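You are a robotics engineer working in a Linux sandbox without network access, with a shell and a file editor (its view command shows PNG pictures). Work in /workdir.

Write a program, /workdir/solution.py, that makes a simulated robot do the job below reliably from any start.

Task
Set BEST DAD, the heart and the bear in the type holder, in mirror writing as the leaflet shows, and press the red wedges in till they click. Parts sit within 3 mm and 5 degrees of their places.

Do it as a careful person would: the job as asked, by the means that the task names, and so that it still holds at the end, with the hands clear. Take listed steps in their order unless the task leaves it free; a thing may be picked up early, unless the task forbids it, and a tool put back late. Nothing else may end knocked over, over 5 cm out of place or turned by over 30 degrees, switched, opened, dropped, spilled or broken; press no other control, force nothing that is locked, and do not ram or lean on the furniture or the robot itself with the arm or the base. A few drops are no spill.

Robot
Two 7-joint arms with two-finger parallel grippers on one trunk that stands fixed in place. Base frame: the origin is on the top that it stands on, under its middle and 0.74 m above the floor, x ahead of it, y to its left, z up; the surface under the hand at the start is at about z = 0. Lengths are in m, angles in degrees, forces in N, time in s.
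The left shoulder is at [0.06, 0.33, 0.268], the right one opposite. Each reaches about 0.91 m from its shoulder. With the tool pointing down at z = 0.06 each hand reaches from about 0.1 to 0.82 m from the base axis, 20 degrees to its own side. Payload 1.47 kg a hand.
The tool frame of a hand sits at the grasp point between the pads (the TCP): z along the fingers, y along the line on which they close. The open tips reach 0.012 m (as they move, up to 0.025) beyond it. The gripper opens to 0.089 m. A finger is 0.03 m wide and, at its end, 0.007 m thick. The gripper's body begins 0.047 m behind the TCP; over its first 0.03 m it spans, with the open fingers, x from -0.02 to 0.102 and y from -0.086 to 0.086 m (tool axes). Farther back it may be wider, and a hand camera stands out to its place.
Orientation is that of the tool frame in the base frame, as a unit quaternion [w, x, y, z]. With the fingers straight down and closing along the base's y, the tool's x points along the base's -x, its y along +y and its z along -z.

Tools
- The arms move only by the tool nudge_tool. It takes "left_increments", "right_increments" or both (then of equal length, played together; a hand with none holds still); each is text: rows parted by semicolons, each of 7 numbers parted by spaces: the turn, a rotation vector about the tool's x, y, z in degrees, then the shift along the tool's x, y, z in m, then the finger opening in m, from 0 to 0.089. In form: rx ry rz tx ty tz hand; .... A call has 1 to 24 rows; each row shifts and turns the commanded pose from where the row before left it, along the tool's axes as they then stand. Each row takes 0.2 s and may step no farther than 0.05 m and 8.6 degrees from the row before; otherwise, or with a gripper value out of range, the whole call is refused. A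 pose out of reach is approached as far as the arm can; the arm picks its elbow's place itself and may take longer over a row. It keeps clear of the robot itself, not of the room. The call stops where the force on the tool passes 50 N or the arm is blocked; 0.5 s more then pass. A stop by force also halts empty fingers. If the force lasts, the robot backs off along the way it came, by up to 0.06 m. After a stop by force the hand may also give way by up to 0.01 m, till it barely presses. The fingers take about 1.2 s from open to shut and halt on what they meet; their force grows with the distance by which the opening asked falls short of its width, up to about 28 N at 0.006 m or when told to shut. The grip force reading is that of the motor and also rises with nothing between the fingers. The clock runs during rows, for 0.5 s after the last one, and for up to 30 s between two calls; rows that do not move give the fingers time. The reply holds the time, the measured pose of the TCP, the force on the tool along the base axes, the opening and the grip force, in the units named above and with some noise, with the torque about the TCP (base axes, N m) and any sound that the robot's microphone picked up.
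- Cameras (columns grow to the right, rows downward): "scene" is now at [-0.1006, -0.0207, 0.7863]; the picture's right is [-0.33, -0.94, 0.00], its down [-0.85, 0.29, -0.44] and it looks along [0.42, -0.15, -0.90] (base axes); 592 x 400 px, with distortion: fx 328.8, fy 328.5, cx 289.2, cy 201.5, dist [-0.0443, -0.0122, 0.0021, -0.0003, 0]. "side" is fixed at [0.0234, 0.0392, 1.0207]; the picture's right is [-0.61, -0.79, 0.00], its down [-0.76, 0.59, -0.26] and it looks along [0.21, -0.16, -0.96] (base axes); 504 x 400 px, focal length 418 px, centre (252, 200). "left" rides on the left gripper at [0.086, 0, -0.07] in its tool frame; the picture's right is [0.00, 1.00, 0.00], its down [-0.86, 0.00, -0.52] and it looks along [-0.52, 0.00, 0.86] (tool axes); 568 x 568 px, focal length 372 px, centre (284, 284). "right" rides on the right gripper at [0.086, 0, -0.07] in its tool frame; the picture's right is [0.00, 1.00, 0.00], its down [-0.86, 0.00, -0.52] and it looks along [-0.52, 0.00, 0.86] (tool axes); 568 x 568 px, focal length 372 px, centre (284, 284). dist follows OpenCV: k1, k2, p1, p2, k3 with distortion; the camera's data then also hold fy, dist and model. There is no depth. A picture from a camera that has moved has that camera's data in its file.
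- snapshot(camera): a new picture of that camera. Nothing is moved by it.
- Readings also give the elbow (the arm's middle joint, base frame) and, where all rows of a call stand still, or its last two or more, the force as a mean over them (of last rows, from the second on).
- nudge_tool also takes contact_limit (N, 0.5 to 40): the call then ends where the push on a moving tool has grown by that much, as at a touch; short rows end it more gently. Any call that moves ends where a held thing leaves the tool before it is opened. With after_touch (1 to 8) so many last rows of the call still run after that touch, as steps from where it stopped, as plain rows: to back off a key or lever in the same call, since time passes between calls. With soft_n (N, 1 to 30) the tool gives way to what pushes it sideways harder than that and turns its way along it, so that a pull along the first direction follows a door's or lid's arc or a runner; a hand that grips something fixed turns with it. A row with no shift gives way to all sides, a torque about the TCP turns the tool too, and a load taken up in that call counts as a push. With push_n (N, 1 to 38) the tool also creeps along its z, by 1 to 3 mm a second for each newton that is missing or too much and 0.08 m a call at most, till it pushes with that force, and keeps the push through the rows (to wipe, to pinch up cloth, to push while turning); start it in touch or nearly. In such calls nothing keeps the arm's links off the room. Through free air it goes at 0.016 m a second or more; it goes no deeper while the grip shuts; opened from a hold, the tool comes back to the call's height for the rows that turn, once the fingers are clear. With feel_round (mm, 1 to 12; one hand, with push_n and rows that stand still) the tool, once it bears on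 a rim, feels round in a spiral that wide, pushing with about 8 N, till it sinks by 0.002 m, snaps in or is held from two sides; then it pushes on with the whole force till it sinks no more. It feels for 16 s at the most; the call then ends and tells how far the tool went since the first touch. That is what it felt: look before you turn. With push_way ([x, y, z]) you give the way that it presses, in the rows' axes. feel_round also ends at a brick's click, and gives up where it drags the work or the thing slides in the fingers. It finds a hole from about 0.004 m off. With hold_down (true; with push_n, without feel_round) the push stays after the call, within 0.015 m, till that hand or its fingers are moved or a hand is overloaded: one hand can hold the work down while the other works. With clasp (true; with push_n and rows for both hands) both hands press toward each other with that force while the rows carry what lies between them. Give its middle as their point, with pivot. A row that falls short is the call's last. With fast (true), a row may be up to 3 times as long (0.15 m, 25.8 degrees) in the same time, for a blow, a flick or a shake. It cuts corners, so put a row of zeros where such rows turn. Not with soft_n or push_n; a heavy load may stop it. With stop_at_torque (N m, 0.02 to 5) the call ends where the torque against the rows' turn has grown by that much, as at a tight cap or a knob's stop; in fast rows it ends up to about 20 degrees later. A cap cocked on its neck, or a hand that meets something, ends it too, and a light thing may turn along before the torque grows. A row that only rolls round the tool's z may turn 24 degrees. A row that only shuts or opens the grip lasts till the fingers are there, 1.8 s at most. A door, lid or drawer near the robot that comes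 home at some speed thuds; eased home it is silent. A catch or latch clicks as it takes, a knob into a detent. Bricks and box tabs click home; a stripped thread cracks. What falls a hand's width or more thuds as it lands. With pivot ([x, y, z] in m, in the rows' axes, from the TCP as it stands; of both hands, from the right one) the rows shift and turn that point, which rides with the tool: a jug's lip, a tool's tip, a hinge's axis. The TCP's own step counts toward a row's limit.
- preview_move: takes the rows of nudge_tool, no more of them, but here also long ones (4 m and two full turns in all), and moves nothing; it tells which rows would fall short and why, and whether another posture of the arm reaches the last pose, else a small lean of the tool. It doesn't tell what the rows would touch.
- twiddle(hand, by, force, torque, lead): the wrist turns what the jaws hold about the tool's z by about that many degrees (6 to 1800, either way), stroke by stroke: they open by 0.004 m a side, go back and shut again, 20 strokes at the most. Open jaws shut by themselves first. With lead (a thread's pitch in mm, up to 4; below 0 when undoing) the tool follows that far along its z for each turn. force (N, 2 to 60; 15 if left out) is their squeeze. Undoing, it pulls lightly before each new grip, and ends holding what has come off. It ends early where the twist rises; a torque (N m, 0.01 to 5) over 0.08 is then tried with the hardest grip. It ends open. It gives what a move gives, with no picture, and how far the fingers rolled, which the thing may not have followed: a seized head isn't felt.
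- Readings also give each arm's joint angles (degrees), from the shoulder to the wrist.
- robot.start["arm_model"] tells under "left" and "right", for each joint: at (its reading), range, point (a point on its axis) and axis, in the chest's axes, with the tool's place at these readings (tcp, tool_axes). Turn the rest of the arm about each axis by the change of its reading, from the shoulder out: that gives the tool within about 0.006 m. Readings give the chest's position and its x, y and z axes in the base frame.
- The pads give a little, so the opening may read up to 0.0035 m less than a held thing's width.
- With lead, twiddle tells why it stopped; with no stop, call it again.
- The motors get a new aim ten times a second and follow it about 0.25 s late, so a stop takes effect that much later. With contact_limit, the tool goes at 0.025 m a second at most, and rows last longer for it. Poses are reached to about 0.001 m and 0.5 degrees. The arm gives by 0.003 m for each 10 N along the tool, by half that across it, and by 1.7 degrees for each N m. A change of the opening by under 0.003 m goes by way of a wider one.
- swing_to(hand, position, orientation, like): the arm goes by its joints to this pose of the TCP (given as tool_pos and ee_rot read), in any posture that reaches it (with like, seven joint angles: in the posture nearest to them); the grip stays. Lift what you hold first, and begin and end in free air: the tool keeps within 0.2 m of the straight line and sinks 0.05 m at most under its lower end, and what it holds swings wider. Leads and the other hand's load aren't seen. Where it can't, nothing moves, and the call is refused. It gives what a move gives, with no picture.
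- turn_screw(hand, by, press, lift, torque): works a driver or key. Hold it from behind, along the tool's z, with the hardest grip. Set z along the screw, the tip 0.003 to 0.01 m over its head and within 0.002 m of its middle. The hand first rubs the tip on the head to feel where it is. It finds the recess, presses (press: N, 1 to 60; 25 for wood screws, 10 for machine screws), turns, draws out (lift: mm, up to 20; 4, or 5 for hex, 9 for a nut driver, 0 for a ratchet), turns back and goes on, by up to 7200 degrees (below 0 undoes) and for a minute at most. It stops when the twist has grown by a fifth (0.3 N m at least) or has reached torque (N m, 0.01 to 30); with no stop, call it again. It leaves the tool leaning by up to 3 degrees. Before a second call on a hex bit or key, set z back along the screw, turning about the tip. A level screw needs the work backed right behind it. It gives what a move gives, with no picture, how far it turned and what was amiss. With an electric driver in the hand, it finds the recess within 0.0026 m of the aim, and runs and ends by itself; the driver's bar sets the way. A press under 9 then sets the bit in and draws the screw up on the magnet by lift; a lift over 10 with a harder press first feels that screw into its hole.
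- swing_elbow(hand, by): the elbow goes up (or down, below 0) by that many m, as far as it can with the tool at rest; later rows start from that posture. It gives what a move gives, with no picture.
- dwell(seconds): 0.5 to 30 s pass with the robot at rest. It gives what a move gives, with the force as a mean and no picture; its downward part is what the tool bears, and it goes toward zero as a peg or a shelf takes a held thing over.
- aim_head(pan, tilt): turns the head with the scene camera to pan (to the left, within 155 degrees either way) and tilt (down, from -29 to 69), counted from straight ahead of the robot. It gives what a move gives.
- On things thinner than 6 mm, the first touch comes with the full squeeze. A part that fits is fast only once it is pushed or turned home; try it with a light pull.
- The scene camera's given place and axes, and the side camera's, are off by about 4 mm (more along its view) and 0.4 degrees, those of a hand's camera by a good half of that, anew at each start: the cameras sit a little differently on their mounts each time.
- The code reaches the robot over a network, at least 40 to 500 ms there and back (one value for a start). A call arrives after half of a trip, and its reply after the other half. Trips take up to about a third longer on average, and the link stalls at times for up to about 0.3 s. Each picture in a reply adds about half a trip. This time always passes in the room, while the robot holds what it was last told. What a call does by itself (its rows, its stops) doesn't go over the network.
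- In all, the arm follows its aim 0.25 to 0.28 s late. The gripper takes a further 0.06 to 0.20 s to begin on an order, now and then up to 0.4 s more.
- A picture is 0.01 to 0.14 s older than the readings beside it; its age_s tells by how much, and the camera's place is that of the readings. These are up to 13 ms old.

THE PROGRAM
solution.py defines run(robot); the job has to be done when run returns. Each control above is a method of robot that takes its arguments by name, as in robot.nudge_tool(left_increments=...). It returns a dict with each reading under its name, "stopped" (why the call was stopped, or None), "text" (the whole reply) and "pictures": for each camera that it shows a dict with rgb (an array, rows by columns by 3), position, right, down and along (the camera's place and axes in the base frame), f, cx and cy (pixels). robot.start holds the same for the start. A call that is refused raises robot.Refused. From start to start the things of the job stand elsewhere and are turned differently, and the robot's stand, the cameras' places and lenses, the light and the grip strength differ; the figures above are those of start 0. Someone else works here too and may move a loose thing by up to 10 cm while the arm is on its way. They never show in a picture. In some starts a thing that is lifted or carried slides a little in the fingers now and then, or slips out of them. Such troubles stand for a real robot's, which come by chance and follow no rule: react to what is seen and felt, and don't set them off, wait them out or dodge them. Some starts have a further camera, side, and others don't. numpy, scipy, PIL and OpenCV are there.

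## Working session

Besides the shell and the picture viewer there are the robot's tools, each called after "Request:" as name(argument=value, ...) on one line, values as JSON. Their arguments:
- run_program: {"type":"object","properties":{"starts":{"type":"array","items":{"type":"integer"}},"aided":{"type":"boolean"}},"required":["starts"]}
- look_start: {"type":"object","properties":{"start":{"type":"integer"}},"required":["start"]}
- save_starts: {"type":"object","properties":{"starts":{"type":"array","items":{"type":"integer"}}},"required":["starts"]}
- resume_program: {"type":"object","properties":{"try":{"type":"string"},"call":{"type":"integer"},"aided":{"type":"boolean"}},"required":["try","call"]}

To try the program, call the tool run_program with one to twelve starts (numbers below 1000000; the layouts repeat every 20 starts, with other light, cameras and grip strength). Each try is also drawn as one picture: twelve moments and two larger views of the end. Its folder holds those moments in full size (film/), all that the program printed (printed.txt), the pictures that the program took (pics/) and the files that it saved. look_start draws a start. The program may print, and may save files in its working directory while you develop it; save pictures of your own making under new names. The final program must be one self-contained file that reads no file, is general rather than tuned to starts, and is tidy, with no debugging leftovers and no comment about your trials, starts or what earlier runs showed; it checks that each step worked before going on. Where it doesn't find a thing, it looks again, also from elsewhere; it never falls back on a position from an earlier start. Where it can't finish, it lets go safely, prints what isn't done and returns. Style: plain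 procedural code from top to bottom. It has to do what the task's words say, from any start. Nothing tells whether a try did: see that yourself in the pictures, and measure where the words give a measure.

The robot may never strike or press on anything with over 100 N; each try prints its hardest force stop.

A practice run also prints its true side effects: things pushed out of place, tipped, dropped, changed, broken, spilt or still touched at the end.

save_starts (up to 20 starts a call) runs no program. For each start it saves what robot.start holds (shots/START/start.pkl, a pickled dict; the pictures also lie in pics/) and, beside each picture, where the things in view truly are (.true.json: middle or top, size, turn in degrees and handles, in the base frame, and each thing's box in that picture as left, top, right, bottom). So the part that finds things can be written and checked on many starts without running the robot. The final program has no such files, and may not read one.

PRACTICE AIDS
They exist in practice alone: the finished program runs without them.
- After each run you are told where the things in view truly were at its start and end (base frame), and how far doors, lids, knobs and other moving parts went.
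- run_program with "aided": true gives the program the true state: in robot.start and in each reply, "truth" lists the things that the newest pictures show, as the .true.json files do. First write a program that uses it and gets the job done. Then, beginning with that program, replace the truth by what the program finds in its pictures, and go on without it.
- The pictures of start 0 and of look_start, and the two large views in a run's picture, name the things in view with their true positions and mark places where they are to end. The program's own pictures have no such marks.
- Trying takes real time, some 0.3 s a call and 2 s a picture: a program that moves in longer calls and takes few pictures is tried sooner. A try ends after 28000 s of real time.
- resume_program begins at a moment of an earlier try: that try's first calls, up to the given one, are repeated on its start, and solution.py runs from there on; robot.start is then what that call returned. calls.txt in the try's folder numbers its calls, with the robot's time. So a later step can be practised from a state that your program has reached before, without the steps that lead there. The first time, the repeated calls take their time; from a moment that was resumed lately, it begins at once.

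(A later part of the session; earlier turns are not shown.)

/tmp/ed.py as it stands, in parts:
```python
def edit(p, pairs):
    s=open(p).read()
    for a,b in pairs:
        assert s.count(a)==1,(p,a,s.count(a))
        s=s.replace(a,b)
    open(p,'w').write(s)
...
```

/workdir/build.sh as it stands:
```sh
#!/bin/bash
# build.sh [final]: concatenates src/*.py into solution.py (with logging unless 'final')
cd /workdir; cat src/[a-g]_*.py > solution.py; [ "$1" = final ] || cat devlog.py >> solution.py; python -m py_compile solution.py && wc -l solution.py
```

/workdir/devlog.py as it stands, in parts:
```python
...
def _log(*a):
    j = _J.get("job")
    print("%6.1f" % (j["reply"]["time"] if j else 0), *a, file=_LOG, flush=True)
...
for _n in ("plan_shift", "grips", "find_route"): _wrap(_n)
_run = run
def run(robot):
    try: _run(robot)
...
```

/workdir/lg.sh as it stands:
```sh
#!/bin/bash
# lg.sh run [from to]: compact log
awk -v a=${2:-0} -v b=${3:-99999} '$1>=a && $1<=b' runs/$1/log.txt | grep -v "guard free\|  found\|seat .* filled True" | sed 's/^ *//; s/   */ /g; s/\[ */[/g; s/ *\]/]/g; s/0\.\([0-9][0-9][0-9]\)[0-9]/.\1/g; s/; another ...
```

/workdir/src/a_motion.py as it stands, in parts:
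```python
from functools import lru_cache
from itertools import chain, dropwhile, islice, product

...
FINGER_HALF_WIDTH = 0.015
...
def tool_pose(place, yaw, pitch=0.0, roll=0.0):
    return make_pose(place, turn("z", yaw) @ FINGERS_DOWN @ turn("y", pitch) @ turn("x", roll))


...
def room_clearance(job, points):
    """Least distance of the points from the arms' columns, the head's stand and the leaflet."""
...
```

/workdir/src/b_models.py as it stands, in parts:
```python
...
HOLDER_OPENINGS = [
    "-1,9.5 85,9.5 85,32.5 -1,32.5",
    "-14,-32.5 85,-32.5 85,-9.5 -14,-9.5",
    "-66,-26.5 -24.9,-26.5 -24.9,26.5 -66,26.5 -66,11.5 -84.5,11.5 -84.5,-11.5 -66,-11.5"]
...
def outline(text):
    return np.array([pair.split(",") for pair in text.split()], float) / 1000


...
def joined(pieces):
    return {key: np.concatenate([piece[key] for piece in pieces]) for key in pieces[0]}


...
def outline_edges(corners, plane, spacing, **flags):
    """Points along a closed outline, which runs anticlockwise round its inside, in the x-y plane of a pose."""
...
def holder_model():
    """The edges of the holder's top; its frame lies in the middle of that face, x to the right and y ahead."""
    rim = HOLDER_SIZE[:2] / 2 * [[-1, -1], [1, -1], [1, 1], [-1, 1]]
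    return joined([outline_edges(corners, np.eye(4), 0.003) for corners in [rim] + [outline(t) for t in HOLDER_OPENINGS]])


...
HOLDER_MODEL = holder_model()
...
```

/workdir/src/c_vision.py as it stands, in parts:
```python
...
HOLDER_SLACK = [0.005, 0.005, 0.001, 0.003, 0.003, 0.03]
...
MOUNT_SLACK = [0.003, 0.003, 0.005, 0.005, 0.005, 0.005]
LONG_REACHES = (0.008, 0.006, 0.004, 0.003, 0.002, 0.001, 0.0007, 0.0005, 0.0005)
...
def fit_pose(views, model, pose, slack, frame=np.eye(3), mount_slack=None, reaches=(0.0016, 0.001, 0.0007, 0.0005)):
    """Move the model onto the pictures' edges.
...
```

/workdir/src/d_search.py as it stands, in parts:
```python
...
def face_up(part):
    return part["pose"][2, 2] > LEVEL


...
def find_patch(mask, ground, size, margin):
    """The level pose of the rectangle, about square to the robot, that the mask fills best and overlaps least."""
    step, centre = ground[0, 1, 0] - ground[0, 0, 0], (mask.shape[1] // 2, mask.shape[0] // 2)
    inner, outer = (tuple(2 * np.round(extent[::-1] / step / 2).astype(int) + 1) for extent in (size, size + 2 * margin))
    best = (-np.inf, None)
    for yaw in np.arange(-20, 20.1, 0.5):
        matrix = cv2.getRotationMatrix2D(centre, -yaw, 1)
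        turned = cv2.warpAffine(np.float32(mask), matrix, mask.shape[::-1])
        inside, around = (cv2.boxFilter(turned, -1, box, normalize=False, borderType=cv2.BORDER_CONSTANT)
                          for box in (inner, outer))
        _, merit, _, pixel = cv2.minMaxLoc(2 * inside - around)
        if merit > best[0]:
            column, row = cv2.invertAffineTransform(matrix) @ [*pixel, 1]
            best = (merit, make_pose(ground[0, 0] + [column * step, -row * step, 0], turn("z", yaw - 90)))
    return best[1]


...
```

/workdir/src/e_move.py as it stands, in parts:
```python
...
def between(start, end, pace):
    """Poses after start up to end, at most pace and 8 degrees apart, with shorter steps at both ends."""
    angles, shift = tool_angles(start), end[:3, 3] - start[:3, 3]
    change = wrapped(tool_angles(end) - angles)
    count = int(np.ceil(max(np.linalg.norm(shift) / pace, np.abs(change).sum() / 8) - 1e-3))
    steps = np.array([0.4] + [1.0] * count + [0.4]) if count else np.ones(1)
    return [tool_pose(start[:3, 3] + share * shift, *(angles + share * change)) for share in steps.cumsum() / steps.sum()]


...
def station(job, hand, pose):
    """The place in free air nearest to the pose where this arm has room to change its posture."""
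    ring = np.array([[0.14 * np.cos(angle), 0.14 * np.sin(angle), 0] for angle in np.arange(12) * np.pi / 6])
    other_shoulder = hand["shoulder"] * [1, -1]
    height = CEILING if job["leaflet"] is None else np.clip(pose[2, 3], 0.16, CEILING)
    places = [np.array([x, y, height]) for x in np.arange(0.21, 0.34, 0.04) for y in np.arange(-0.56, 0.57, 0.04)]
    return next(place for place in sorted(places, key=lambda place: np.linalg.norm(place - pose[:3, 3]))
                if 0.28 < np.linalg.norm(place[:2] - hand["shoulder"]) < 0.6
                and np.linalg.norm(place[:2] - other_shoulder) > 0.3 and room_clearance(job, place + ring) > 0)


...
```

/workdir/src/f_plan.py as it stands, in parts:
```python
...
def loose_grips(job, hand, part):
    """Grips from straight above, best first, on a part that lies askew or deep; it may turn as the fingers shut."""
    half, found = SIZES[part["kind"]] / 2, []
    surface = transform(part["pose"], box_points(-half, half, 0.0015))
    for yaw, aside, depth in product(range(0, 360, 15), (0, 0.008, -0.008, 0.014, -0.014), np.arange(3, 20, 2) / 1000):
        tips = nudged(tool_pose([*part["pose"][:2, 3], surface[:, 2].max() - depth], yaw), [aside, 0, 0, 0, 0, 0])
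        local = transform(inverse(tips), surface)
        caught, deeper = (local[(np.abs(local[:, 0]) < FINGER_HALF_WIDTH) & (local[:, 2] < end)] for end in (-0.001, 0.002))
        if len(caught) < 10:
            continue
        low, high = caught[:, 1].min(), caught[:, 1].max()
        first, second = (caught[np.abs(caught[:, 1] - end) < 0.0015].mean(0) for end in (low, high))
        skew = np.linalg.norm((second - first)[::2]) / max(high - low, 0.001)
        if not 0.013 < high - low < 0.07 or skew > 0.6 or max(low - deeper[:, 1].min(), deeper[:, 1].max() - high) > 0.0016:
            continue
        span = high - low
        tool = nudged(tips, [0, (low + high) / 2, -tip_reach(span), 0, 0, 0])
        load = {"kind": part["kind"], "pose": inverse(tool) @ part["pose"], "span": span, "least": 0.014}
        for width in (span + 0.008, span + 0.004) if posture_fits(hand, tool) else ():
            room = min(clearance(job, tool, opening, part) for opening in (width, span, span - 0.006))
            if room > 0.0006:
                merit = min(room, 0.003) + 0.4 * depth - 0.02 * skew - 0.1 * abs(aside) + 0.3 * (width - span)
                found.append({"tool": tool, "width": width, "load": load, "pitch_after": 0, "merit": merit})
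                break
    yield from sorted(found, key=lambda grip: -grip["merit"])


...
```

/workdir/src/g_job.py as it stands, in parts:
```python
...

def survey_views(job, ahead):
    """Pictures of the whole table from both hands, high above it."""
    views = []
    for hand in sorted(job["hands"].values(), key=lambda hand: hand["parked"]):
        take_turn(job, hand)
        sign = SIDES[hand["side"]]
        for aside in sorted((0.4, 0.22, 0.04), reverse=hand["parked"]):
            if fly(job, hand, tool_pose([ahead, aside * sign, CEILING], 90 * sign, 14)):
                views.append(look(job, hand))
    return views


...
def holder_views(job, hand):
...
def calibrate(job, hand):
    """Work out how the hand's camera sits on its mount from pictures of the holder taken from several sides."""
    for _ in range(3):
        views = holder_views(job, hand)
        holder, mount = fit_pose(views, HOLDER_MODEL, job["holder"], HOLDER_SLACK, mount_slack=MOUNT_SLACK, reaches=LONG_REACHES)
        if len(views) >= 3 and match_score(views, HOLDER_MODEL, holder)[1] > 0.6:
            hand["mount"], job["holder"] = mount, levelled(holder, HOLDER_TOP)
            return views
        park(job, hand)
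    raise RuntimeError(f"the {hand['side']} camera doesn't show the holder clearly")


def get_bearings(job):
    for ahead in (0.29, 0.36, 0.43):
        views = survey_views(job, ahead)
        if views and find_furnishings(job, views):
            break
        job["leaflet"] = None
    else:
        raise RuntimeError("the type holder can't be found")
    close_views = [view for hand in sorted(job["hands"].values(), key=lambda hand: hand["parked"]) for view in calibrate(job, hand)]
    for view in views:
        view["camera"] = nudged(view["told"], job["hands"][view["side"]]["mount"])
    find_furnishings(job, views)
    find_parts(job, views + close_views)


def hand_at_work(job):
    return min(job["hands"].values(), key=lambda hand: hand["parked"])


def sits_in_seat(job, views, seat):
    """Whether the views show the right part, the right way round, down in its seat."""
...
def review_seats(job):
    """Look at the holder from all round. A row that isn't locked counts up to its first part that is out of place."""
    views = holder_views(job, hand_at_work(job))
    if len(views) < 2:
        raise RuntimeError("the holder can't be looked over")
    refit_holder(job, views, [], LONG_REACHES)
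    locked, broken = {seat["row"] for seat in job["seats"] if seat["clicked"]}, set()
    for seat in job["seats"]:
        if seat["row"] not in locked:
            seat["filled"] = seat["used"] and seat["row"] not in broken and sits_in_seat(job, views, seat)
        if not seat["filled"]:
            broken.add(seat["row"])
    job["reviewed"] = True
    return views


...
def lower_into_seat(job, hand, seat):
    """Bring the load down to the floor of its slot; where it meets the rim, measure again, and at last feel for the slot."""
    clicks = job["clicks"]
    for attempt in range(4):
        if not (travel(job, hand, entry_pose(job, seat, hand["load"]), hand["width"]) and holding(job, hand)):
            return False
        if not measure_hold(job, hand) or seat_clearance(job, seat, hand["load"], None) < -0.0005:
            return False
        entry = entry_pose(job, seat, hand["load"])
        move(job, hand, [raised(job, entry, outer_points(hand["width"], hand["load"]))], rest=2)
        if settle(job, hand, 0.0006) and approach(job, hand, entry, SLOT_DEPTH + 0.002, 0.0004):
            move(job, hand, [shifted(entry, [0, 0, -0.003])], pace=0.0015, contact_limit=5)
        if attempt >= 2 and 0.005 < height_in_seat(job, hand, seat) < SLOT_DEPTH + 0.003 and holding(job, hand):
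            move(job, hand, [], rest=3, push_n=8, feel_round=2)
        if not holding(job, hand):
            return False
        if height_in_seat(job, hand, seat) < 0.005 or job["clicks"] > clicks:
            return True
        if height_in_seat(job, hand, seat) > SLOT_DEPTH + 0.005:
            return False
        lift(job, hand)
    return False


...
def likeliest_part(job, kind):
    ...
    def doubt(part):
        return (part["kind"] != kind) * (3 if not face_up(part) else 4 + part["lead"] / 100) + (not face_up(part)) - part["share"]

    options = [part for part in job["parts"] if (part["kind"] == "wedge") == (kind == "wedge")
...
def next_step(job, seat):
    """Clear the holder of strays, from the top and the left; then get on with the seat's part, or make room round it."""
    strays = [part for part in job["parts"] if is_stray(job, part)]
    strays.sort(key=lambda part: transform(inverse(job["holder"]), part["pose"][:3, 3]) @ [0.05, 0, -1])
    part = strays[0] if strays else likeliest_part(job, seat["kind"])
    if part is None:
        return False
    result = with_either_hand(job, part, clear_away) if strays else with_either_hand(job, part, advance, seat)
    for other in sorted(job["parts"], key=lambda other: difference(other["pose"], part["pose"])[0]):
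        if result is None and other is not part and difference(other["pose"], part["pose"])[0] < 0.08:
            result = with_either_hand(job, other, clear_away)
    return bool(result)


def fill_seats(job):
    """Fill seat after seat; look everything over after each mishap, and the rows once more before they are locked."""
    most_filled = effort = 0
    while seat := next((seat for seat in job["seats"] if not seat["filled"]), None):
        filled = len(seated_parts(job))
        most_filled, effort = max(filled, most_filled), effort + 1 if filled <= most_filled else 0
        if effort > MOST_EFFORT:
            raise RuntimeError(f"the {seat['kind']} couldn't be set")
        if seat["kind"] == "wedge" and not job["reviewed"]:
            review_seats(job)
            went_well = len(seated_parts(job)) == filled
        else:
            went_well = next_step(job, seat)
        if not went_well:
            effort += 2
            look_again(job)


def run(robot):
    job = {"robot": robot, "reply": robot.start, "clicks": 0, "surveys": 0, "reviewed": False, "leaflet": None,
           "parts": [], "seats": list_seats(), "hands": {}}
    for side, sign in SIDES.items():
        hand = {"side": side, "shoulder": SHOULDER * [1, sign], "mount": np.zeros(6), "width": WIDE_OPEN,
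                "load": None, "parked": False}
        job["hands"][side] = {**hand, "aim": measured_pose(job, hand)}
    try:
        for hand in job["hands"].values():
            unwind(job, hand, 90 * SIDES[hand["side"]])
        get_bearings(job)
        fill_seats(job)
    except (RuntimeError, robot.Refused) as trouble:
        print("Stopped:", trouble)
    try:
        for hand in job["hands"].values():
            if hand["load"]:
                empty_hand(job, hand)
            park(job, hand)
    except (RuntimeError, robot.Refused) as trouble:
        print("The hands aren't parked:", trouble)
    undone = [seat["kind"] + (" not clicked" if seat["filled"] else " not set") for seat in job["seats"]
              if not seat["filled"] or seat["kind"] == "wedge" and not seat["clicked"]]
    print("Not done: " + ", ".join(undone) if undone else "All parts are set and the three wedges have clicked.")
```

```bash
cd /workdir && awk 'length > 120 {print FILENAME": "FNR": "length}' src/*.py; cat ed.py; cat an.sh; cat plantest.py | head -60; nproc
```

```text
src/b_models.py: 98: 122
src/d_search.py: 203: 121
src/e_move.py: 27: 122
src/f_plan.py: 107: 124
src/f_plan.py: 113: 124
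src/g_job.py: 39: 129
src/g_job.py: 55: 132
src/g_job.py: 273: 125
src/g_job.py: 349: 130
src/g_job.py: 417: 121
def edit(p, pairs):
    s=open(p).read()
    for a,b in pairs:
        assert s.count(a)==1,(p,a,s.count(a))
        s=s.replace(a,b)
    open(p,'w').write(s)
def block(p,start,end,new):
    s=open(p).read(); a=s.index(start); b=s.index(end,a) if end else len(s)
    open(p,'w').write(s[:a]+new+s[b:])
#!/bin/bash
# an.sh run: only the unusual lines
./lg.sh $1 | grep -v "unreachable\|no travel\|read pic\|hold True\|lowered True\|pick True\|heard snap\|^[0-9.]* advance [A-Za-z]* \(left\|right\)\|settle True\|guard STOP\|sits .* True\|calibrated\|furnishings\|put_down .* sc\|swing\| 0.0 # unwind" | cut -c1-150
exec(open('/workdir/dev.py').read())
class R:
    def preview_move(s,**k): return {'text':'every row is in reach'}
def fly(job,hand,end,width=WIDE_OPEN):
    place=station(job,hand,end); m=bearing_of(hand,place)+180
    hand['aim']=tool_pose(place,m+np.clip(wrapped(tool_angles(end)[0]-m),-145,145))
    return find_route(job,hand,end,width,None) is not None
def truth(s):
    best=[]
    for f in glob.glob(f'/workdir/shots/{s}/pics/*.true.json'):
        d=json.load(open(f)); d=d['things'] if isinstance(d,dict) else d
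        d=[t for t in d if 'size' in t]
        for t in d:
            if not any(t['name']==b['name'] and t['centre']==b['centre'] for b in best): best.append(t)
    return best
def kindof(t):
    if 'wedge' in t['name']: return 'wedge'
    if 'heart' in t['name']: return 'heart'
    return [k for k in SIZES if abs(SIZES[k][0]-t['size'][0])<.0004][0]
for s in map(int,sys.argv[1:]):
    T=truth(s); job=mkjob(T); lf=[t for t in T if t['name']=='type leaflet'][0]
    job.update(robot=R(),leaflet=make_pose([*lf['centre'][:2],0],turn('z',lf['yaw']))@make_pose([0,-0.0965,0]),seats=list_seats(),parts=[])
    job['hands']={k:dict(side=k,shoulder=np.array([.06,.33*g]),width=.089,load=None,parked=False,aim=tool_pose([.3,.1*g,.1],90*g)) for k,g in SIDES.items()}
    for t in T:
        if t['name'][:4] in('type','sett'): continue
        k=kindof(t); rest=np.eye(3)
        if t['tilt']>80: rest=turn('x',90) if abs(t['foot_top_z'][1]-t['foot_top_z'][0]-.022)<.0006 else turn('y',90)
        job['parts'].append(dict(kind=k,pose=make_pose(t['centre'],turn('z',t['yaw'])@rest),share=.7,lead=30,inspected=False))
    out=[];t0=time.time()
    for seat in job['seats']:
        cand=[p for p in job['parts'] if p['kind']==seat['kind']]
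        if not cand: out.append(seat['kind']+':none'); seat['filled']=True; continue
        part=cand[0]; txt=''
        for step in range(5):
            done=None
            for hi,hand in enumerate(hands_for(job,part,seat)):
                if face_up(part):
                    for _,g in zip(range(8),setting_grips(job,hand,part,seat)):
                        if line_up(job,hand,g,[entry_pose(job,seat,g['load'])]) is not None: done='set'; break
                if not done:
                    central = abs(transform(inverse(job["board"]), part["pose"][:3, 3])[0]) < 0.3
                    plan=not face_up(part) and central and plan_shift(job,hand,part,True); done='turn'
                    if not plan: plan=plan_shift(job,hand,part,False,seat); done='shift'
                    if plan: part['pose']=plan[1]@plan[0]['load']['pose']
                    else: done=None
                if done: break
            txt+=('' if done=='set' and not hi else '/'+str(done)+('2' if hi else ''))
            if done in('set',None): break
        if txt: out.append(seat['kind']+txt+('@%s'%np.round(part['pose'][:2,3],2) if 'None' in txt or '2' in txt else ''))
        if 0: print(seat['kind'],txt,time.time()-t0)
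        forget(job,part); seat['filled']=True
    print(s,out,'%.1fs'%(time.time()-t0))
2
```

```bash
cd /workdir && cp -r src bak/src_022b && python - <<'E'
from ed import *
edit('src/a_motion.py',[('from functools import lru_cache\n','''"""Sets BEST DAD, the heart and the bear in the type holder in mirror writing, and locks them with the red wedges.

The holder and the loose parts are found by matching edge models to the hand cameras' pictures. Each part is read from
close by, turned face up if need be, measured again in the fingers, lowered into its slot and checked there.
"""
from functools import lru_cache
''')])
edit('src/b_models.py',[('''    return joined([outline_edges(corners, np.eye(4), 0.003) for corners in [rim] + [outline(t) for t in HOLDER_OPENINGS]])
''','''    return joined([outline_edges(corners, np.eye(4), 0.003) for corners in [rim, *map(outline, HOLDER_OPENINGS)]])
''')])
edit('src/d_search.py',[('''    inner, outer = (tuple(2 * np.round(extent[::-1] / step / 2).astype(int) + 1) for extent in (size, size + 2 * margin))
''','''    inner, outer = (tuple(2 * np.round((size[::-1] / 2 + rim) / step).astype(int) + 1) for rim in (0, margin))
''')])
edit('src/e_move.py',[('''    steps = np.array([0.4] + [1.0] * count + [0.4]) if count else np.ones(1)
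    return [tool_pose(start[:3, 3] + share * shift, *(angles + share * change)) for share in steps.cumsum() / steps.sum()]
''','''    run = np.cumsum([0.4] + [1.0] * count + [0.4] if count else [1.0])
    return [tool_pose(start[:3, 3] + share * shift, *(angles + share * change)) for share in run / run[-1]]
'''),
('''    return next(place for place in sorted(places, key=lambda place: np.linalg.norm(place - pose[:3, 3]))
                if 0.28 < np.linalg.norm(place[:2] - hand["shoulder"]) < 0.6
                and np.linalg.norm(place[:2] - other_shoulder) > 0.3 and room_clearance(job, place + ring) > 0)
''','''    for place in sorted(places, key=lambda place: np.linalg.norm(place - pose[:3, 3])):
        own, other = (np.linalg.norm(place[:2] - hand["shoulder"] * [1, sign]) for sign in (1, -1))
        if 0.28 < own < 0.6 and other > 0.3 and room_clearance(job, place + ring) > 0:
            return place
    raise RuntimeError(f"the {hand['side']} arm has no room")
'''),
('''    other_shoulder = hand["shoulder"] * [1, -1]
''','')])
edit('src/f_plan.py',[('''        caught, deeper = (local[(np.abs(local[:, 0]) < FINGER_HALF_WIDTH) & (local[:, 2] < end)] for end in (-0.001, 0.002))
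''','''        local = local[np.abs(local[:, 0]) < FINGER_HALF_WIDTH]
        caught, deeper = local[local[:, 2] < -0.001], local[local[:, 2] < 0.002]
'''),
('''        if not 0.013 < high - low < 0.07 or skew > 0.6 or max(low - deeper[:, 1].min(), deeper[:, 1].max() - high) > 0.0016:
            continue
        span = high - low
''','''        span, bulge = high - low, max(low - deeper[:, 1].min(), deeper[:, 1].max() - high)
        if not 0.013 < span < 0.07 or skew > 0.6 or bulge > 0.0016:
            continue
''')])
edit('src/g_job.py',[('''        holder, mount = fit_pose(views, HOLDER_MODEL, job["holder"], HOLDER_SLACK, mount_slack=MOUNT_SLACK, reaches=LONG_REACHES)
''','''        holder, mount = fit_pose(views, HOLDER_MODEL, job["holder"], HOLDER_SLACK, mount_slack=MOUNT_SLACK,
                                 reaches=LONG_REACHES)
'''),
('''    close_views = [view for hand in sorted(job["hands"].values(), key=lambda hand: hand["parked"]) for view in calibrate(job, hand)]
''','''    close_views = [view for hand in working_hand_first(job) for view in calibrate(job, hand)]
'''),
('''def survey_views(job, ahead):
    """Pictures of the whole table from both hands, high above it."""
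    views = []
    for hand in sorted(job["hands"].values(), key=lambda hand: hand["parked"]):
''','''def working_hand_first(job):
    return sorted(job["hands"].values(), key=lambda hand: hand["parked"])


def survey_views(job, ahead):
    """Pictures of the whole table from both hands, high above it."""
    views = []
    for hand in working_hand_first(job):
'''),
('''def hand_at_work(job):
    return min(job["hands"].values(), key=lambda hand: hand["parked"])


''',''),
('holder_views(job, hand_at_work(job))','holder_views(job, working_hand_first(job)[0])'),
('''    """Bring the load down to the floor of its slot; where it meets the rim, measure again, and at last feel for the slot."""''',
'''    """Bring the load down to the floor of its slot; if it meets the rim, measure again, at last feel for the slot."""'''),
('''        return (part["kind"] != kind) * (3 if not face_up(part) else 4 + part["lead"] / 100) + (not face_up(part)) - part["share"]
''','''        if face_up(part):
            return (0 if part["kind"] == kind else 4 + part["lead"] / 100) - part["share"]
        return (1 if part["kind"] == kind else 4) - part["share"]
'''),
('''            raise RuntimeError(f"the {seat['kind']} couldn't be set")
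''','''            raise RuntimeError(f"the {seat['kind']} couldn't be set")
'''),
('''        most_filled, effort = max(filled, most_filled), effort + 1 if filled <= most_filled else 0
''','''        effort = 0 if filled > most_filled else effort + 1
        most_filled = max(filled, most_filled)
'''),
('''    """Clear the holder of strays, from the top and the left; then get on with the seat's part, or make room round it."""''',
'''    """Clear the holder of strays, from the top and the left; then take the seat's part on, or make room round it."""'''),
])
E
awk 'length > 120 {print FILENAME": "FNR": "length}' src/*.py; ./build.sh && sed -n 1,30p dev.py
```

```text
1740 solution.py
import pickle,json,glob,time,sys
exec(''.join(open(f).read() for f in sorted(glob.glob('/workdir/src/[a-g]_*.py'))))
np.set_printoptions(precision=2,suppress=True,linewidth=180)
KN=['B','E','S','T','D','A','D','heart','bear','wedge','wedge','wedge']
def load(s):
    S,T=pickle.load(open(f'/workdir/runs/006_start{s}/shots.pkl','rb')); return S,T
HS=np.array([.005,.005,.001,.003,.003,.03]); MS=np.array([.003,.003,.005,.005,.005,.005])
def calib(S,T,side,sel=None):
    H=[t for t in T if t['name']=='type holder'][0]['centre']
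    V=[make_view(p,np.zeros(6),w) for tag,sd,p,w in S if tag=='holder' and sd==side]
    if sel: V=[V[i] for i in sel]
    pose,m=fit_pose(V,HOLDER_MODEL,make_pose([H[0],H[1],0.0247],turn('z',-90)),HS,mount_slack=MS,reaches=(.005,.004,.003,.002,.001,.0007,.0005,.0005))
    return pose,m,V,H
def draw(view,model,pose,half=0.03,size=260,col=(0,255,0)):
    c=project(view,pose[:3,3]); r=half*view['f']/np.linalg.norm(pose[:3,3]-view['camera'][:3,3]); k=size/2/r
    M=np.array([[k,0,size/2-k*c[0]],[0,k,size/2-k*c[1]]]); im=cv2.warpAffine(view['rgb'][...,::-1].copy(),M,(size,size),flags=cv2.INTER_CUBIC)
    if model is not None:
        _,px,n,w=seen_edges(view,model,pose)
        for p in px[w>0.05]: cv2.circle(im,tuple(np.round((k*p+M[:,2])*16).astype(int)),12,col,-1,cv2.LINE_AA,4)
    return im
def sheet(ims,n,name):
    ims=list(ims)
    while len(ims)%n: ims.append(ims[0]*0)
    cv2.imwrite('/workdir/v/'+name,np.vstack([np.hstack(ims[i:i+n]) for i in range(0,len(ims),n)]))
def mkjob(T):
    H=[t for t in T if t['name']=='type holder'][0]['centre']
    return dict(holder=make_pose([H[0],H[1],0.0247],turn('z',-90)),board=make_pose([H[0],H[1],0.0045],turn('z',-90)))
def restname(p):
    z=p[2,:3]; k=np.abs(z).argmax(); return ('+' if z[k]>0 else '-')+'xyz'[k]+'%2d'%np.degrees(np.arccos(min(1,abs(z[k]))))
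def shot(run,i):
```

```bash
cd /workdir && python - <<'E'
from ed import *
edit('src/g_job.py',[('''    except (RuntimeError, robot.Refused) as trouble:
        print("Stopped:", trouble)
''','''    except Exception as trouble:
        print("Stopped:", trouble)
'''),('''    except (RuntimeError, robot.Refused) as trouble:
        print("The hands aren't parked:", trouble)
''','''    except Exception as trouble:
        print("The hands aren't parked:", trouble)
''')])
edit('devlog.py',[('_run = run\n','''def _traced(name):
    f = globals()[name]
    def g(*a):
        try: return f(*a)
        except Exception:
            _log(_tb.format_exc()); raise
    globals()[name] = g
for _n in ("get_bearings", "fill_seats"): _traced(_n)
_run = run
''')])
E
./build.sh && time python plantest.py 0 2 4 14 16 9 12
```

```text
1748 solution.py
0 ['E/turn'] 5.3s
2 ['T/shift/turn', 'heart/shift/turn'] 7.8s
4 ['D/shift2@[ 0.34 -0.18]'] 7.6s
14 [] 4.2s
16 ['B/shift', 'S/shift/turn', 'T/turn/shift', 'A/turn', 'wedge/shift'] 8.6s
9 ['bear/shift'] 6.3s
12 ['B/shift'] 11.2s
real	0m51.726s
user	0m51.056s
sys	0m0.102s
```

Request:
run_program(starts=[80,82,84,94,96,116,102,107])

```text
start 80: the program ran to its end; ended at 1078 s after 610 calls; force stops 0; side effects: none; picture: runs/023_start80/film.png
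truly, at the start (base frame, m): wood type letter middle [0.141, -0.23, 0.011], turned -78.0 degrees; wood type letter middle [0.454, 0.156, 0.011], turned 106.0 degrees; wood type letter middle [0.216, -0.026, 0.02], turned -123.0 degrees; wood type letter middle [0.293, 0.18, 0.011], turned 40.0 degrees; wood type letter middle [0.338, 0.206, 0.011], turned -138.0 degrees; wood type letter middle [0.213, 0.18, 0.011], turned -81.0 degrees; wood type letter middle [0.408, -0.065, 0.02], turned -11.0 degrees; heart block middle [0.158, -0.164, 0.011], turned -90.0 degrees; bear block middle [0.303, -0.434, 0.011], turned -158.0 degrees; locking wedge middle [0.157, -0.072, 0.01], turned 144.0 degrees; locking wedge middle [0.39, -0.341, 0.019], turned -136.0 degrees; locking wedge middle [0.222, -0.071, 0.019], turned 101.0 degrees; type holder middle [0.32, -0.1, 0.017], turned -90.0 degrees; setting board middle [0.32, -0.1, 0.008], turned -90.0 degrees; type leaflet middle [0.595, -0.167, 0.133], turned -92.0 degrees
truly, at the end (base frame, m): wood type letter middle [0.341, -0.176, 0.025], turned -90.0 degrees; wood type letter middle [0.341, -0.159, 0.025], turned -90.0 degrees; wood type letter middle [0.342, -0.144, 0.025], turned -90.0 degrees; wood type letter middle [0.341, -0.128, 0.025], turned -90.0 degrees; wood type letter middle [0.3, -0.176, 0.025], turned -90.0 degrees; wood type letter middle [0.3, -0.156, 0.025], turned -90.0 degrees; wood type letter middle [0.3, -0.136, 0.025], turned -90.0 degrees; heart block middle [0.3, -0.116, 0.025], turned -90.0 degrees; bear block middle [0.32, -0.055, 0.025], turned -90.0 degrees; locking wedge middle [0.299, -0.096, 0.024], turned 90.0 degrees; locking wedge middle [0.32, -0.026, 0.024], turned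 90.0 degrees; locking wedge middle [0.341, -0.109, 0.024], turned 90.0 degrees; blue t-shirt middle [0.417, -0.629, 0.032], its own corners (two of the hem, then the upper outer ends) [[0.496, -0.624, 0.001], [0.424, -0.633, 0.001], [0.368, -0.531, 0.001], [0.472, -0.706, 0.001]], the middle of its top edge [0.333, -0.607, 0.005], 21% lying open; guest towel middle [0.447, 0.449, 0.023], its own corners [[0.572, 0.478, 0.001], [0.459, 0.491, 0.004], [0.301, 0.506, 0.003], [0.434, 0.407, 0.017]], 18% lying open
All parts are set and the three wedges have clicked.

start 82: the program ran to its end; ended at 2912 s after 1576 calls; force stops 0; side effects: none; picture: runs/023_start82/film.png
truly, at the start (base frame, m): wood type letter middle [0.424, 0.017, 0.02], turned -70.0 degrees; wood type letter middle [0.35, 0.089, 0.02], turned 50.0 degrees; wood type letter middle [0.405, -0.111, 0.02], turned 14.0 degrees; wood type letter middle [0.223, 0.164, 0.009], turned -46.0 degrees; wood type letter middle [0.216, -0.043, 0.02], turned 149.0 degrees; wood type letter middle [0.178, -0.255, 0.011], turned -64.0 degrees; wood type letter middle [0.155, -0.134, 0.011], turned 42.0 degrees; heart block middle [0.246, -0.374, 0.011], turned 141.0 degrees; bear block middle [0.378, -0.281, 0.02], turned -133.0 degrees; locking wedge middle [0.177, 0.054, 0.01], turned 157.0 degrees; locking wedge middle [0.377, -0.371, 0.01], turned -104.0 degrees; locking wedge middle [0.22, 0.019, 0.019], turned 115.0 degrees; type holder middle [0.32, -0.1, 0.017], turned -90.0 degrees; type leaflet middle [0.584, -0.048, 0.133], turned -85.0 degrees; setting board middle [0.32, -0.1, 0.008], turned -90.0 degrees; guest towel middle [0.447, 0.449, 0.023], its own corners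 [[0.572, 0.478, 0.001], [0.459, 0.491, 0.004], [0.301, 0.506, 0.003], [0.434, 0.407, 0.017]], 18% lying open
truly, at the end (base frame, m): wood type letter middle [0.341, -0.176, 0.025], turned -90.0 degrees; wood type letter middle [0.34, -0.159, 0.025], turned -90.0 degrees; wood type letter middle [0.34, -0.144, 0.025], turned -90.0 degrees; wood type letter middle [0.34, -0.128, 0.025], turned -90.0 degrees; wood type letter middle [0.299, -0.136, 0.025], turned -90.0 degrees; wood type letter middle [0.298, -0.156, 0.025], turned -90.0 degrees; wood type letter middle [0.299, -0.176, 0.025], turned -90.0 degrees; heart block middle [0.299, -0.116, 0.025], turned -90.0 degrees; bear block middle [0.319, -0.055, 0.025], turned -90.0 degrees; locking wedge middle [0.341, -0.109, 0.024], turned 90.0 degrees; locking wedge middle [0.32, -0.025, 0.024], turned 90.0 degrees; locking wedge middle [0.299, -0.096, 0.024], turned -91.0 degrees; blue t-shirt middle [0.417, -0.629, 0.032], its own corners (two of the hem, then the upper outer ends) [[0.496, -0.624, 0.001], [0.424, -0.633, 0.001], [0.368, -0.531, 0.001], [0.472, -0.706, 0.001]], the middle of its top edge [0.333, -0.607, 0.005], 21% lying open; guest towel middle [0.447, 0.449, 0.023], its own corners [[0.572, 0.478, 0.001], [0.459, 0.491, 0.004], [0.301, 0.506, 0.003], [0.434, 0.407, 0.017]], 18% lying open
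All parts are set and the three wedges have clicked.

start 84: the program ran to its end; ended at 1682 s after 1115 calls; force stops 0; side effects: none; picture: runs/023_start84/film.png
truly, at the start (base frame, m): wood type letter middle [0.113, -0.123, 0.011], turned -28.0 degrees; wood type letter middle [0.217, 0.092, 0.02], turned -127.0 degrees; wood type letter middle [0.376, -0.255, 0.011], turned 99.0 degrees; wood type letter middle [0.164, -0.087, 0.011], turned 45.0 degrees; wood type letter middle [0.269, 0.217, 0.02], turned -41.0 degrees; wood type letter middle [0.167, 0.166, 0.011], turned 122.0 degrees; wood type letter middle [0.043, -0.176, 0.011], turned 102.0 degrees; heart block middle [0.235, -0.304, 0.011], turned 30.0 degrees; bear block middle [0.16, -0.024, 0.011], turned 23.0 degrees; locking wedge middle [0.159, 0.108, 0.01], turned 10.0 degrees; locking wedge middle [0.253, -0.183, 0.019], turned -176.0 degrees; locking wedge middle [0.22, -0.048, 0.019], turned -39.0 degrees; type leaflet middle [0.558, 0.02, 0.133], turned -94.0 degrees; type holder middle [0.32, 0.0, 0.017], turned -90.0 degrees; setting board middle [0.32, 0.0, 0.008], turned -90.0 degrees; blue t-shirt middle [0.417, -0.529, 0.032], its own corners (two of the hem, then the upper outer ends) [[0.496, -0.524, 0.001], [0.424, -0.533, 0.001], [0.368, -0.431, 0.001], [0.472, -0.606, 0.001]], the middle of its top edge [0.333, -0.507, 0.005], 21% lying open
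truly, at the end (base frame, m): wood type letter middle [0.341, -0.076, 0.025], turned -90.0 degrees; wood type letter middle [0.34, -0.059, 0.025], turned -90.0 degrees; wood type letter middle [0.341, -0.044, 0.025], turned -90.0 degrees; wood type letter middle [0.341, -0.027, 0.025], turned -90.0 degrees; wood type letter middle [0.299, -0.076, 0.025], turned -90.0 degrees; wood type letter middle [0.298, -0.056, 0.025], turned -90.0 degrees; wood type letter middle [0.298, -0.036, 0.025], turned -90.0 degrees; heart block middle [0.299, -0.016, 0.025], turned -90.0 degrees; bear block middle [0.319, 0.045, 0.025], turned -90.0 degrees; locking wedge middle [0.32, 0.074, 0.024], turned -90.0 degrees; locking wedge middle [0.299, 0.004, 0.024], turned 89.0 degrees; locking wedge middle [0.341, -0.009, 0.024], turned -90.0 degrees; blue t-shirt middle [0.417, -0.529, 0.032], its own corners (two of the hem, then the upper outer ends) [[0.496, -0.524, 0.001], [0.424, -0.533, 0.001], [0.368, -0.431, 0.001], [0.472, -0.606, 0.001]], the middle of its top edge [0.333, -0.507, 0.005], 21% lying open; guest towel middle [0.447, 0.549, 0.023], its own corners [[0.572, 0.578, 0.001], [0.459, 0.591, 0.004], [0.301, 0.606, 0.003], [0.434, 0.507, 0.017]], 18% lying open
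All parts are set and the three wedges have clicked.

start 94: the program ran to its end; ended at 1618 s after 925 calls; force stops 0; side effects: none; picture: runs/023_start94/film.png
truly, at the start (base frame, m): wood type letter middle [0.326, -0.181, 0.02], turned -104.0 degrees; wood type letter middle [0.383, 0.291, 0.011], turned 137.0 degrees; wood type letter middle [0.159, -0.016, 0.011], turned -73.0 degrees; wood type letter middle [0.147, 0.193, 0.011], turned 174.0 degrees; wood type letter middle [0.435, 0.291, 0.011], turned 134.0 degrees; wood type letter middle [0.251, 0.012, 0.02], turned -165.0 degrees; wood type letter middle [0.437, -0.305, 0.011], turned -176.0 degrees; heart block middle [0.158, 0.026, 0.011], turned 15.0 degrees; bear block middle [0.414, 0.011, 0.02], turned 116.0 degrees; locking wedge middle [0.186, 0.271, 0.01], turned -180.0 degrees; locking wedge middle [0.41, -0.22, 0.019], turned -156.0 degrees; locking wedge middle [0.306, 0.226, 0.019], turned 52.0 degrees; type leaflet middle [0.596, -0.017, 0.133], turned -93.0 degrees; type holder middle [0.32, 0.0, 0.017], turned -90.0 degrees; setting board middle [0.32, 0.0, 0.008], turned -90.0 degrees
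truly, at the end (base frame, m): wood type letter middle [0.34, -0.076, 0.025], turned -90.0 degrees; wood type letter middle [0.34, -0.059, 0.025], turned -90.0 degrees; wood type letter middle [0.341, -0.044, 0.025], turned -90.0 degrees; wood type letter middle [0.341, -0.028, 0.025], turned -90.0 degrees; wood type letter middle [0.299, -0.036, 0.025], turned -90.0 degrees; wood type letter middle [0.299, -0.056, 0.025], turned -90.0 degrees; wood type letter middle [0.298, -0.076, 0.025], turned -90.0 degrees; heart block middle [0.299, -0.016, 0.025], turned -90.0 degrees; bear block middle [0.32, 0.045, 0.025], turned -90.0 degrees; locking wedge middle [0.299, 0.004, 0.024], turned 90.0 degrees; locking wedge middle [0.341, -0.009, 0.024], turned 90.0 degrees; locking wedge middle [0.32, 0.074, 0.024], turned 90.0 degrees; blue t-shirt middle [0.417, -0.529, 0.032], its own corners (two of the hem, then the upper outer ends) [[0.496, -0.524, 0.001], [0.424, -0.533, 0.001], [0.368, -0.431, 0.001], [0.472, -0.606, 0.001]], the middle of its top edge [0.333, -0.507, 0.005], 21% lying open; guest towel middle [0.447, 0.549, 0.023], its own corners [[0.572, 0.578, 0.001], [0.459, 0.591, 0.004], [0.301, 0.606, 0.003], [0.434, 0.507, 0.017]], 18% lying open
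All parts are set and the three wedges have clicked.

start 96: the program ran to its end; ended at 1753 s after 949 calls; force stops 0; side effects: none; picture: runs/023_start96/film.png
truly, at the start (base frame, m): wood type letter middle [0.109, -0.057, 0.011], turned -130.0 degrees; wood type letter middle [0.11, 0.064, 0.011], turned -95.0 degrees; wood type letter middle [0.398, 0.138, 0.008], turned -101.0 degrees; wood type letter middle [0.135, 0.162, 0.011], turned 79.0 degrees; wood type letter middle [0.166, -0.085, 0.02], turned -93.0 degrees; wood type letter middle [0.192, 0.273, 0.011], turned -99.0 degrees; wood type letter middle [0.294, -0.316, 0.011], turned 102.0 degrees; heart block middle [0.12, -0.15, 0.011], turned 171.0 degrees; bear block middle [0.237, -0.259, 0.017], turned -93.0 degrees; locking wedge middle [0.335, 0.094, 0.019], turned 180.0 degrees; locking wedge middle [0.398, -0.13, 0.01], turned -96.0 degrees; locking wedge middle [0.125, 0.219, 0.01], turned -36.0 degrees; type leaflet middle [0.521, -0.033, 0.133], turned -93.0 degrees; type holder middle [0.27, 0.0, 0.017], turned -90.0 degrees; setting board middle [0.27, 0.0, 0.008], turned -90.0 degrees; blue t-shirt middle [0.367, -0.529, 0.032], its own corners (two of the hem, then the upper outer ends) [[0.446, -0.524, 0.001], [0.374, -0.533, 0.001], [0.318, -0.431, 0.001], [0.422, -0.606, 0.001]], the middle of its top edge [0.283, -0.507, 0.005], 21% lying open
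truly, at the end (base frame, m): wood type letter middle [0.29, -0.076, 0.025], turned -90.0 degrees; wood type letter middle [0.29, -0.059, 0.025], turned -90.0 degrees; wood type letter middle [0.29, -0.043, 0.025], turned -90.0 degrees; wood type letter middle [0.29, -0.027, 0.025], turned -90.0 degrees; wood type letter middle [0.248, -0.075, 0.025], turned -90.0 degrees; wood type letter middle [0.249, -0.055, 0.025], turned -90.0 degrees; wood type letter middle [0.248, -0.035, 0.025], turned -90.0 degrees; heart block middle [0.248, -0.015, 0.025], turned -90.0 degrees; bear block middle [0.269, 0.045, 0.025], turned -90.0 degrees; locking wedge middle [0.291, -0.008, 0.024], turned -90.0 degrees; locking wedge middle [0.27, 0.075, 0.024], turned 90.0 degrees; locking wedge middle [0.249, 0.005, 0.024], turned -91.0 degrees; blue t-shirt middle [0.367, -0.529, 0.032], its own corners (two of the hem, then the upper outer ends) [[0.446, -0.524, 0.001], [0.374, -0.533, 0.001], [0.318, -0.431, 0.001], [0.422, -0.606, 0.001]], the middle of its top edge [0.283, -0.507, 0.005], 21% lying open; guest towel middle [0.397, 0.549, 0.023], its own corners [[0.522, 0.578, 0.001], [0.409, 0.591, 0.004], [0.251, 0.606, 0.003], [0.384, 0.507, 0.017]], 18% lying open; light switch rocker middle [0.683, 0.45, 0.453], turned to 7.0 degrees (shut -7.0, open 7.0)
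truly, parts that move: light switch rocker turns from -7 (shut) to 7 (open) degrees: 7 at the start, 7 to 7 on the way, 7 at the end
All parts are set and the three wedges have clicked.

start 116: the program ran to its end; ended at 2451 s after 1516 calls; force stops 0; side effects: none; picture: runs/023_start116/film.png
truly, at the start (base frame, m): wood type letter middle [0.109, -0.057, 0.011], turned -130.0 degrees; wood type letter middle [0.11, 0.064, 0.011], turned -95.0 degrees; wood type letter middle [0.398, 0.138, 0.008], turned -101.0 degrees; wood type letter middle [0.135, 0.162, 0.011], turned 79.0 degrees; wood type letter middle [0.166, -0.085, 0.02], turned -93.0 degrees; wood type letter middle [0.192, 0.273, 0.011], turned -99.0 degrees; wood type letter middle [0.294, -0.316, 0.011], turned 102.0 degrees; heart block middle [0.12, -0.15, 0.011], turned 171.0 degrees; bear block middle [0.237, -0.259, 0.017], turned -93.0 degrees; locking wedge middle [0.335, 0.094, 0.019], turned 180.0 degrees; locking wedge middle [0.398, -0.13, 0.01], turned -96.0 degrees; locking wedge middle [0.125, 0.219, 0.01], turned -36.0 degrees; type leaflet middle [0.521, -0.033, 0.133], turned -93.0 degrees; type holder middle [0.27, 0.0, 0.017], turned -90.0 degrees; setting board middle [0.27, 0.0, 0.008], turned -90.0 degrees; blue t-shirt middle [0.367, -0.529, 0.032], its own corners (two of the hem, then the upper outer ends) [[0.446, -0.524, 0.001], [0.374, -0.533, 0.001], [0.318, -0.431, 0.001], [0.422, -0.606, 0.001]], the middle of its top edge [0.283, -0.507, 0.005], 21% lying open
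truly, at the end (base frame, m): wood type letter middle [0.29, -0.076, 0.025], turned -90.0 degrees; wood type letter middle [0.291, -0.059, 0.025], turned -90.0 degrees; wood type letter middle [0.29, -0.044, 0.025], turned -90.0 degrees; wood type letter middle [0.29, -0.027, 0.025], turned -90.0 degrees; wood type letter middle [0.249, -0.035, 0.025], turned -90.0 degrees; wood type letter middle [0.249, -0.055, 0.025], turned -90.0 degrees; wood type letter middle [0.248, -0.075, 0.025], turned -90.0 degrees; heart block middle [0.248, -0.016, 0.025], turned -90.0 degrees; bear block middle [0.27, 0.045, 0.025], turned -90.0 degrees; locking wedge middle [0.29, -0.009, 0.024], turned -90.0 degrees; locking wedge middle [0.269, 0.075, 0.024], turned 90.0 degrees; locking wedge middle [0.248, 0.004, 0.024], turned -90.0 degrees; blue t-shirt middle [0.367, -0.529, 0.032], its own corners (two of the hem, then the upper outer ends) [[0.446, -0.524, 0.001], [0.374, -0.533, 0.001], [0.318, -0.431, 0.001], [0.422, -0.606, 0.001]], the middle of its top edge [0.283, -0.507, 0.005], 21% lying open; guest towel middle [0.397, 0.549, 0.023], its own corners [[0.522, 0.578, 0.001], [0.409, 0.591, 0.004], [0.251, 0.606, 0.003], [0.384, 0.507, 0.017]], 18% lying open
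All parts are set and the three wedges have clicked.

start 102: the program ran to its end; ended at 1548 s after 900 calls; force stops 0; side effects: none; picture: runs/023_start102/film.png
truly, at the start (base frame, m): wood type letter middle [0.424, 0.017, 0.02], turned -70.0 degrees; wood type letter middle [0.35, 0.089, 0.02], turned 50.0 degrees; wood type letter middle [0.405, -0.111, 0.02], turned 14.0 degrees; wood type letter middle [0.223, 0.164, 0.009], turned -46.0 degrees; wood type letter middle [0.216, -0.043, 0.02], turned 149.0 degrees; wood type letter middle [0.178, -0.255, 0.011], turned -64.0 degrees; wood type letter middle [0.155, -0.134, 0.011], turned 42.0 degrees; heart block middle [0.246, -0.374, 0.011], turned 141.0 degrees; bear block middle [0.378, -0.281, 0.02], turned -133.0 degrees; locking wedge middle [0.177, 0.054, 0.01], turned 157.0 degrees; locking wedge middle [0.377, -0.371, 0.01], turned -104.0 degrees; locking wedge middle [0.22, 0.019, 0.019], turned 115.0 degrees; type holder middle [0.32, -0.1, 0.017], turned -90.0 degrees; type leaflet middle [0.584, -0.048, 0.133], turned -85.0 degrees; setting board middle [0.32, -0.1, 0.008], turned -90.0 degrees; guest towel middle [0.447, 0.449, 0.023], its own corners [[0.572, 0.478, 0.001], [0.459, 0.491, 0.004], [0.301, 0.506, 0.003], [0.434, 0.407, 0.017]], 18% lying open
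truly, at the end (base frame, m): wood type letter middle [0.34, -0.176, 0.025], turned -90.0 degrees; wood type letter middle [0.341, -0.159, 0.025], turned -90.0 degrees; wood type letter middle [0.34, -0.144, 0.025], turned -90.0 degrees; wood type letter middle [0.34, -0.128, 0.025], turned -90.0 degrees; wood type letter middle [0.298, -0.136, 0.025], turned -90.0 degrees; wood type letter middle [0.299, -0.156, 0.025], turned -90.0 degrees; wood type letter middle [0.298, -0.176, 0.025], turned -90.0 degrees; heart block middle [0.299, -0.116, 0.025], turned -91.0 degrees; bear block middle [0.32, -0.055, 0.025], turned -90.0 degrees; locking wedge middle [0.341, -0.109, 0.024], turned 90.0 degrees; locking wedge middle [0.32, -0.025, 0.024], turned -90.0 degrees; locking wedge middle [0.299, -0.096, 0.024], turned -90.0 degrees; blue t-shirt middle [0.417, -0.629, 0.032], its own corners (two of the hem, then the upper outer ends) [[0.496, -0.624, 0.001], [0.424, -0.633, 0.001], [0.368, -0.531, 0.001], [0.472, -0.706, 0.001]], the middle of its top edge [0.333, -0.607, 0.005], 21% lying open; guest towel middle [0.447, 0.449, 0.023], its own corners [[0.572, 0.478, 0.001], [0.459, 0.491, 0.004], [0.301, 0.506, 0.003], [0.434, 0.407, 0.017]], 18% lying open
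All parts are set and the three wedges have clicked.

start 107: the program ran to its end; ended at 1092 s after 604 calls; force stops 0; side effects: none; picture: runs/023_start107/film.png
truly, at the start (base frame, m): wood type letter middle [0.231, -0.271, 0.011], turned -156.0 degrees; wood type letter middle [0.186, 0.383, 0.011], turned 110.0 degrees; wood type letter middle [0.294, -0.256, 0.011], turned -178.0 degrees; wood type letter middle [0.323, 0.285, 0.02], turned -156.0 degrees; wood type letter middle [0.173, 0.187, 0.02], turned 121.0 degrees; wood type letter middle [0.341, 0.397, 0.011], turned 163.0 degrees; wood type letter middle [0.243, -0.179, 0.02], turned -153.0 degrees; heart block middle [0.101, 0.077, 0.011], turned -142.0 degrees; bear block middle [0.354, -0.251, 0.011], turned -37.0 degrees; locking wedge middle [0.227, 0.272, 0.019], turned -104.0 degrees; locking wedge middle [0.167, 0.118, 0.019], turned 136.0 degrees; locking wedge middle [0.357, 0.122, 0.019], turned -25.0 degrees; type leaflet middle [0.532, 0.114, 0.133], turned -83.0 degrees; type holder middle [0.27, 0.05, 0.017], turned -90.0 degrees; setting board middle [0.27, 0.05, 0.008], turned -90.0 degrees; blue t-shirt middle [0.367, -0.479, 0.032], its own corners (two of the hem, then the upper outer ends) [[0.446, -0.474, 0.001], [0.374, -0.483, 0.001], [0.318, -0.381, 0.001], [0.422, -0.556, 0.001]], the middle of its top edge [0.283, -0.457, 0.005], 21% lying open
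truly, at the end (base frame, m): wood type letter middle [0.291, -0.026, 0.025], turned -90.0 degrees; wood type letter middle [0.29, -0.009, 0.025], turned -90.0 degrees; wood type letter middle [0.291, 0.007, 0.025], turned -90.0 degrees; wood type letter middle [0.291, 0.023, 0.025], turned -90.0 degrees; wood type letter middle [0.248, 0.015, 0.025], turned -90.0 degrees; wood type letter middle [0.249, -0.005, 0.025], turned -90.0 degrees; wood type letter middle [0.249, -0.025, 0.025], turned -90.0 degrees; heart block middle [0.249, 0.034, 0.025], turned -90.0 degrees; bear block middle [0.27, 0.095, 0.025], turned -90.0 degrees; locking wedge middle [0.249, 0.055, 0.024], turned -90.0 degrees; locking wedge middle [0.291, 0.042, 0.024], turned 89.0 degrees; locking wedge middle [0.27, 0.125, 0.024], turned -90.0 degrees; blue t-shirt middle [0.367, -0.479, 0.032], its own corners (two of the hem, then the upper outer ends) [[0.446, -0.474, 0.001], [0.374, -0.483, 0.001], [0.318, -0.381, 0.001], [0.422, -0.556, 0.001]], the middle of its top edge [0.283, -0.457, 0.005], 21% lying open; guest towel middle [0.397, 0.599, 0.023], its own corners [[0.522, 0.628, 0.001], [0.409, 0.641, 0.004], [0.251, 0.656, 0.003], [0.384, 0.557, 0.017]], 18% lying open
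All parts are set and the three wedges have clicked.
```

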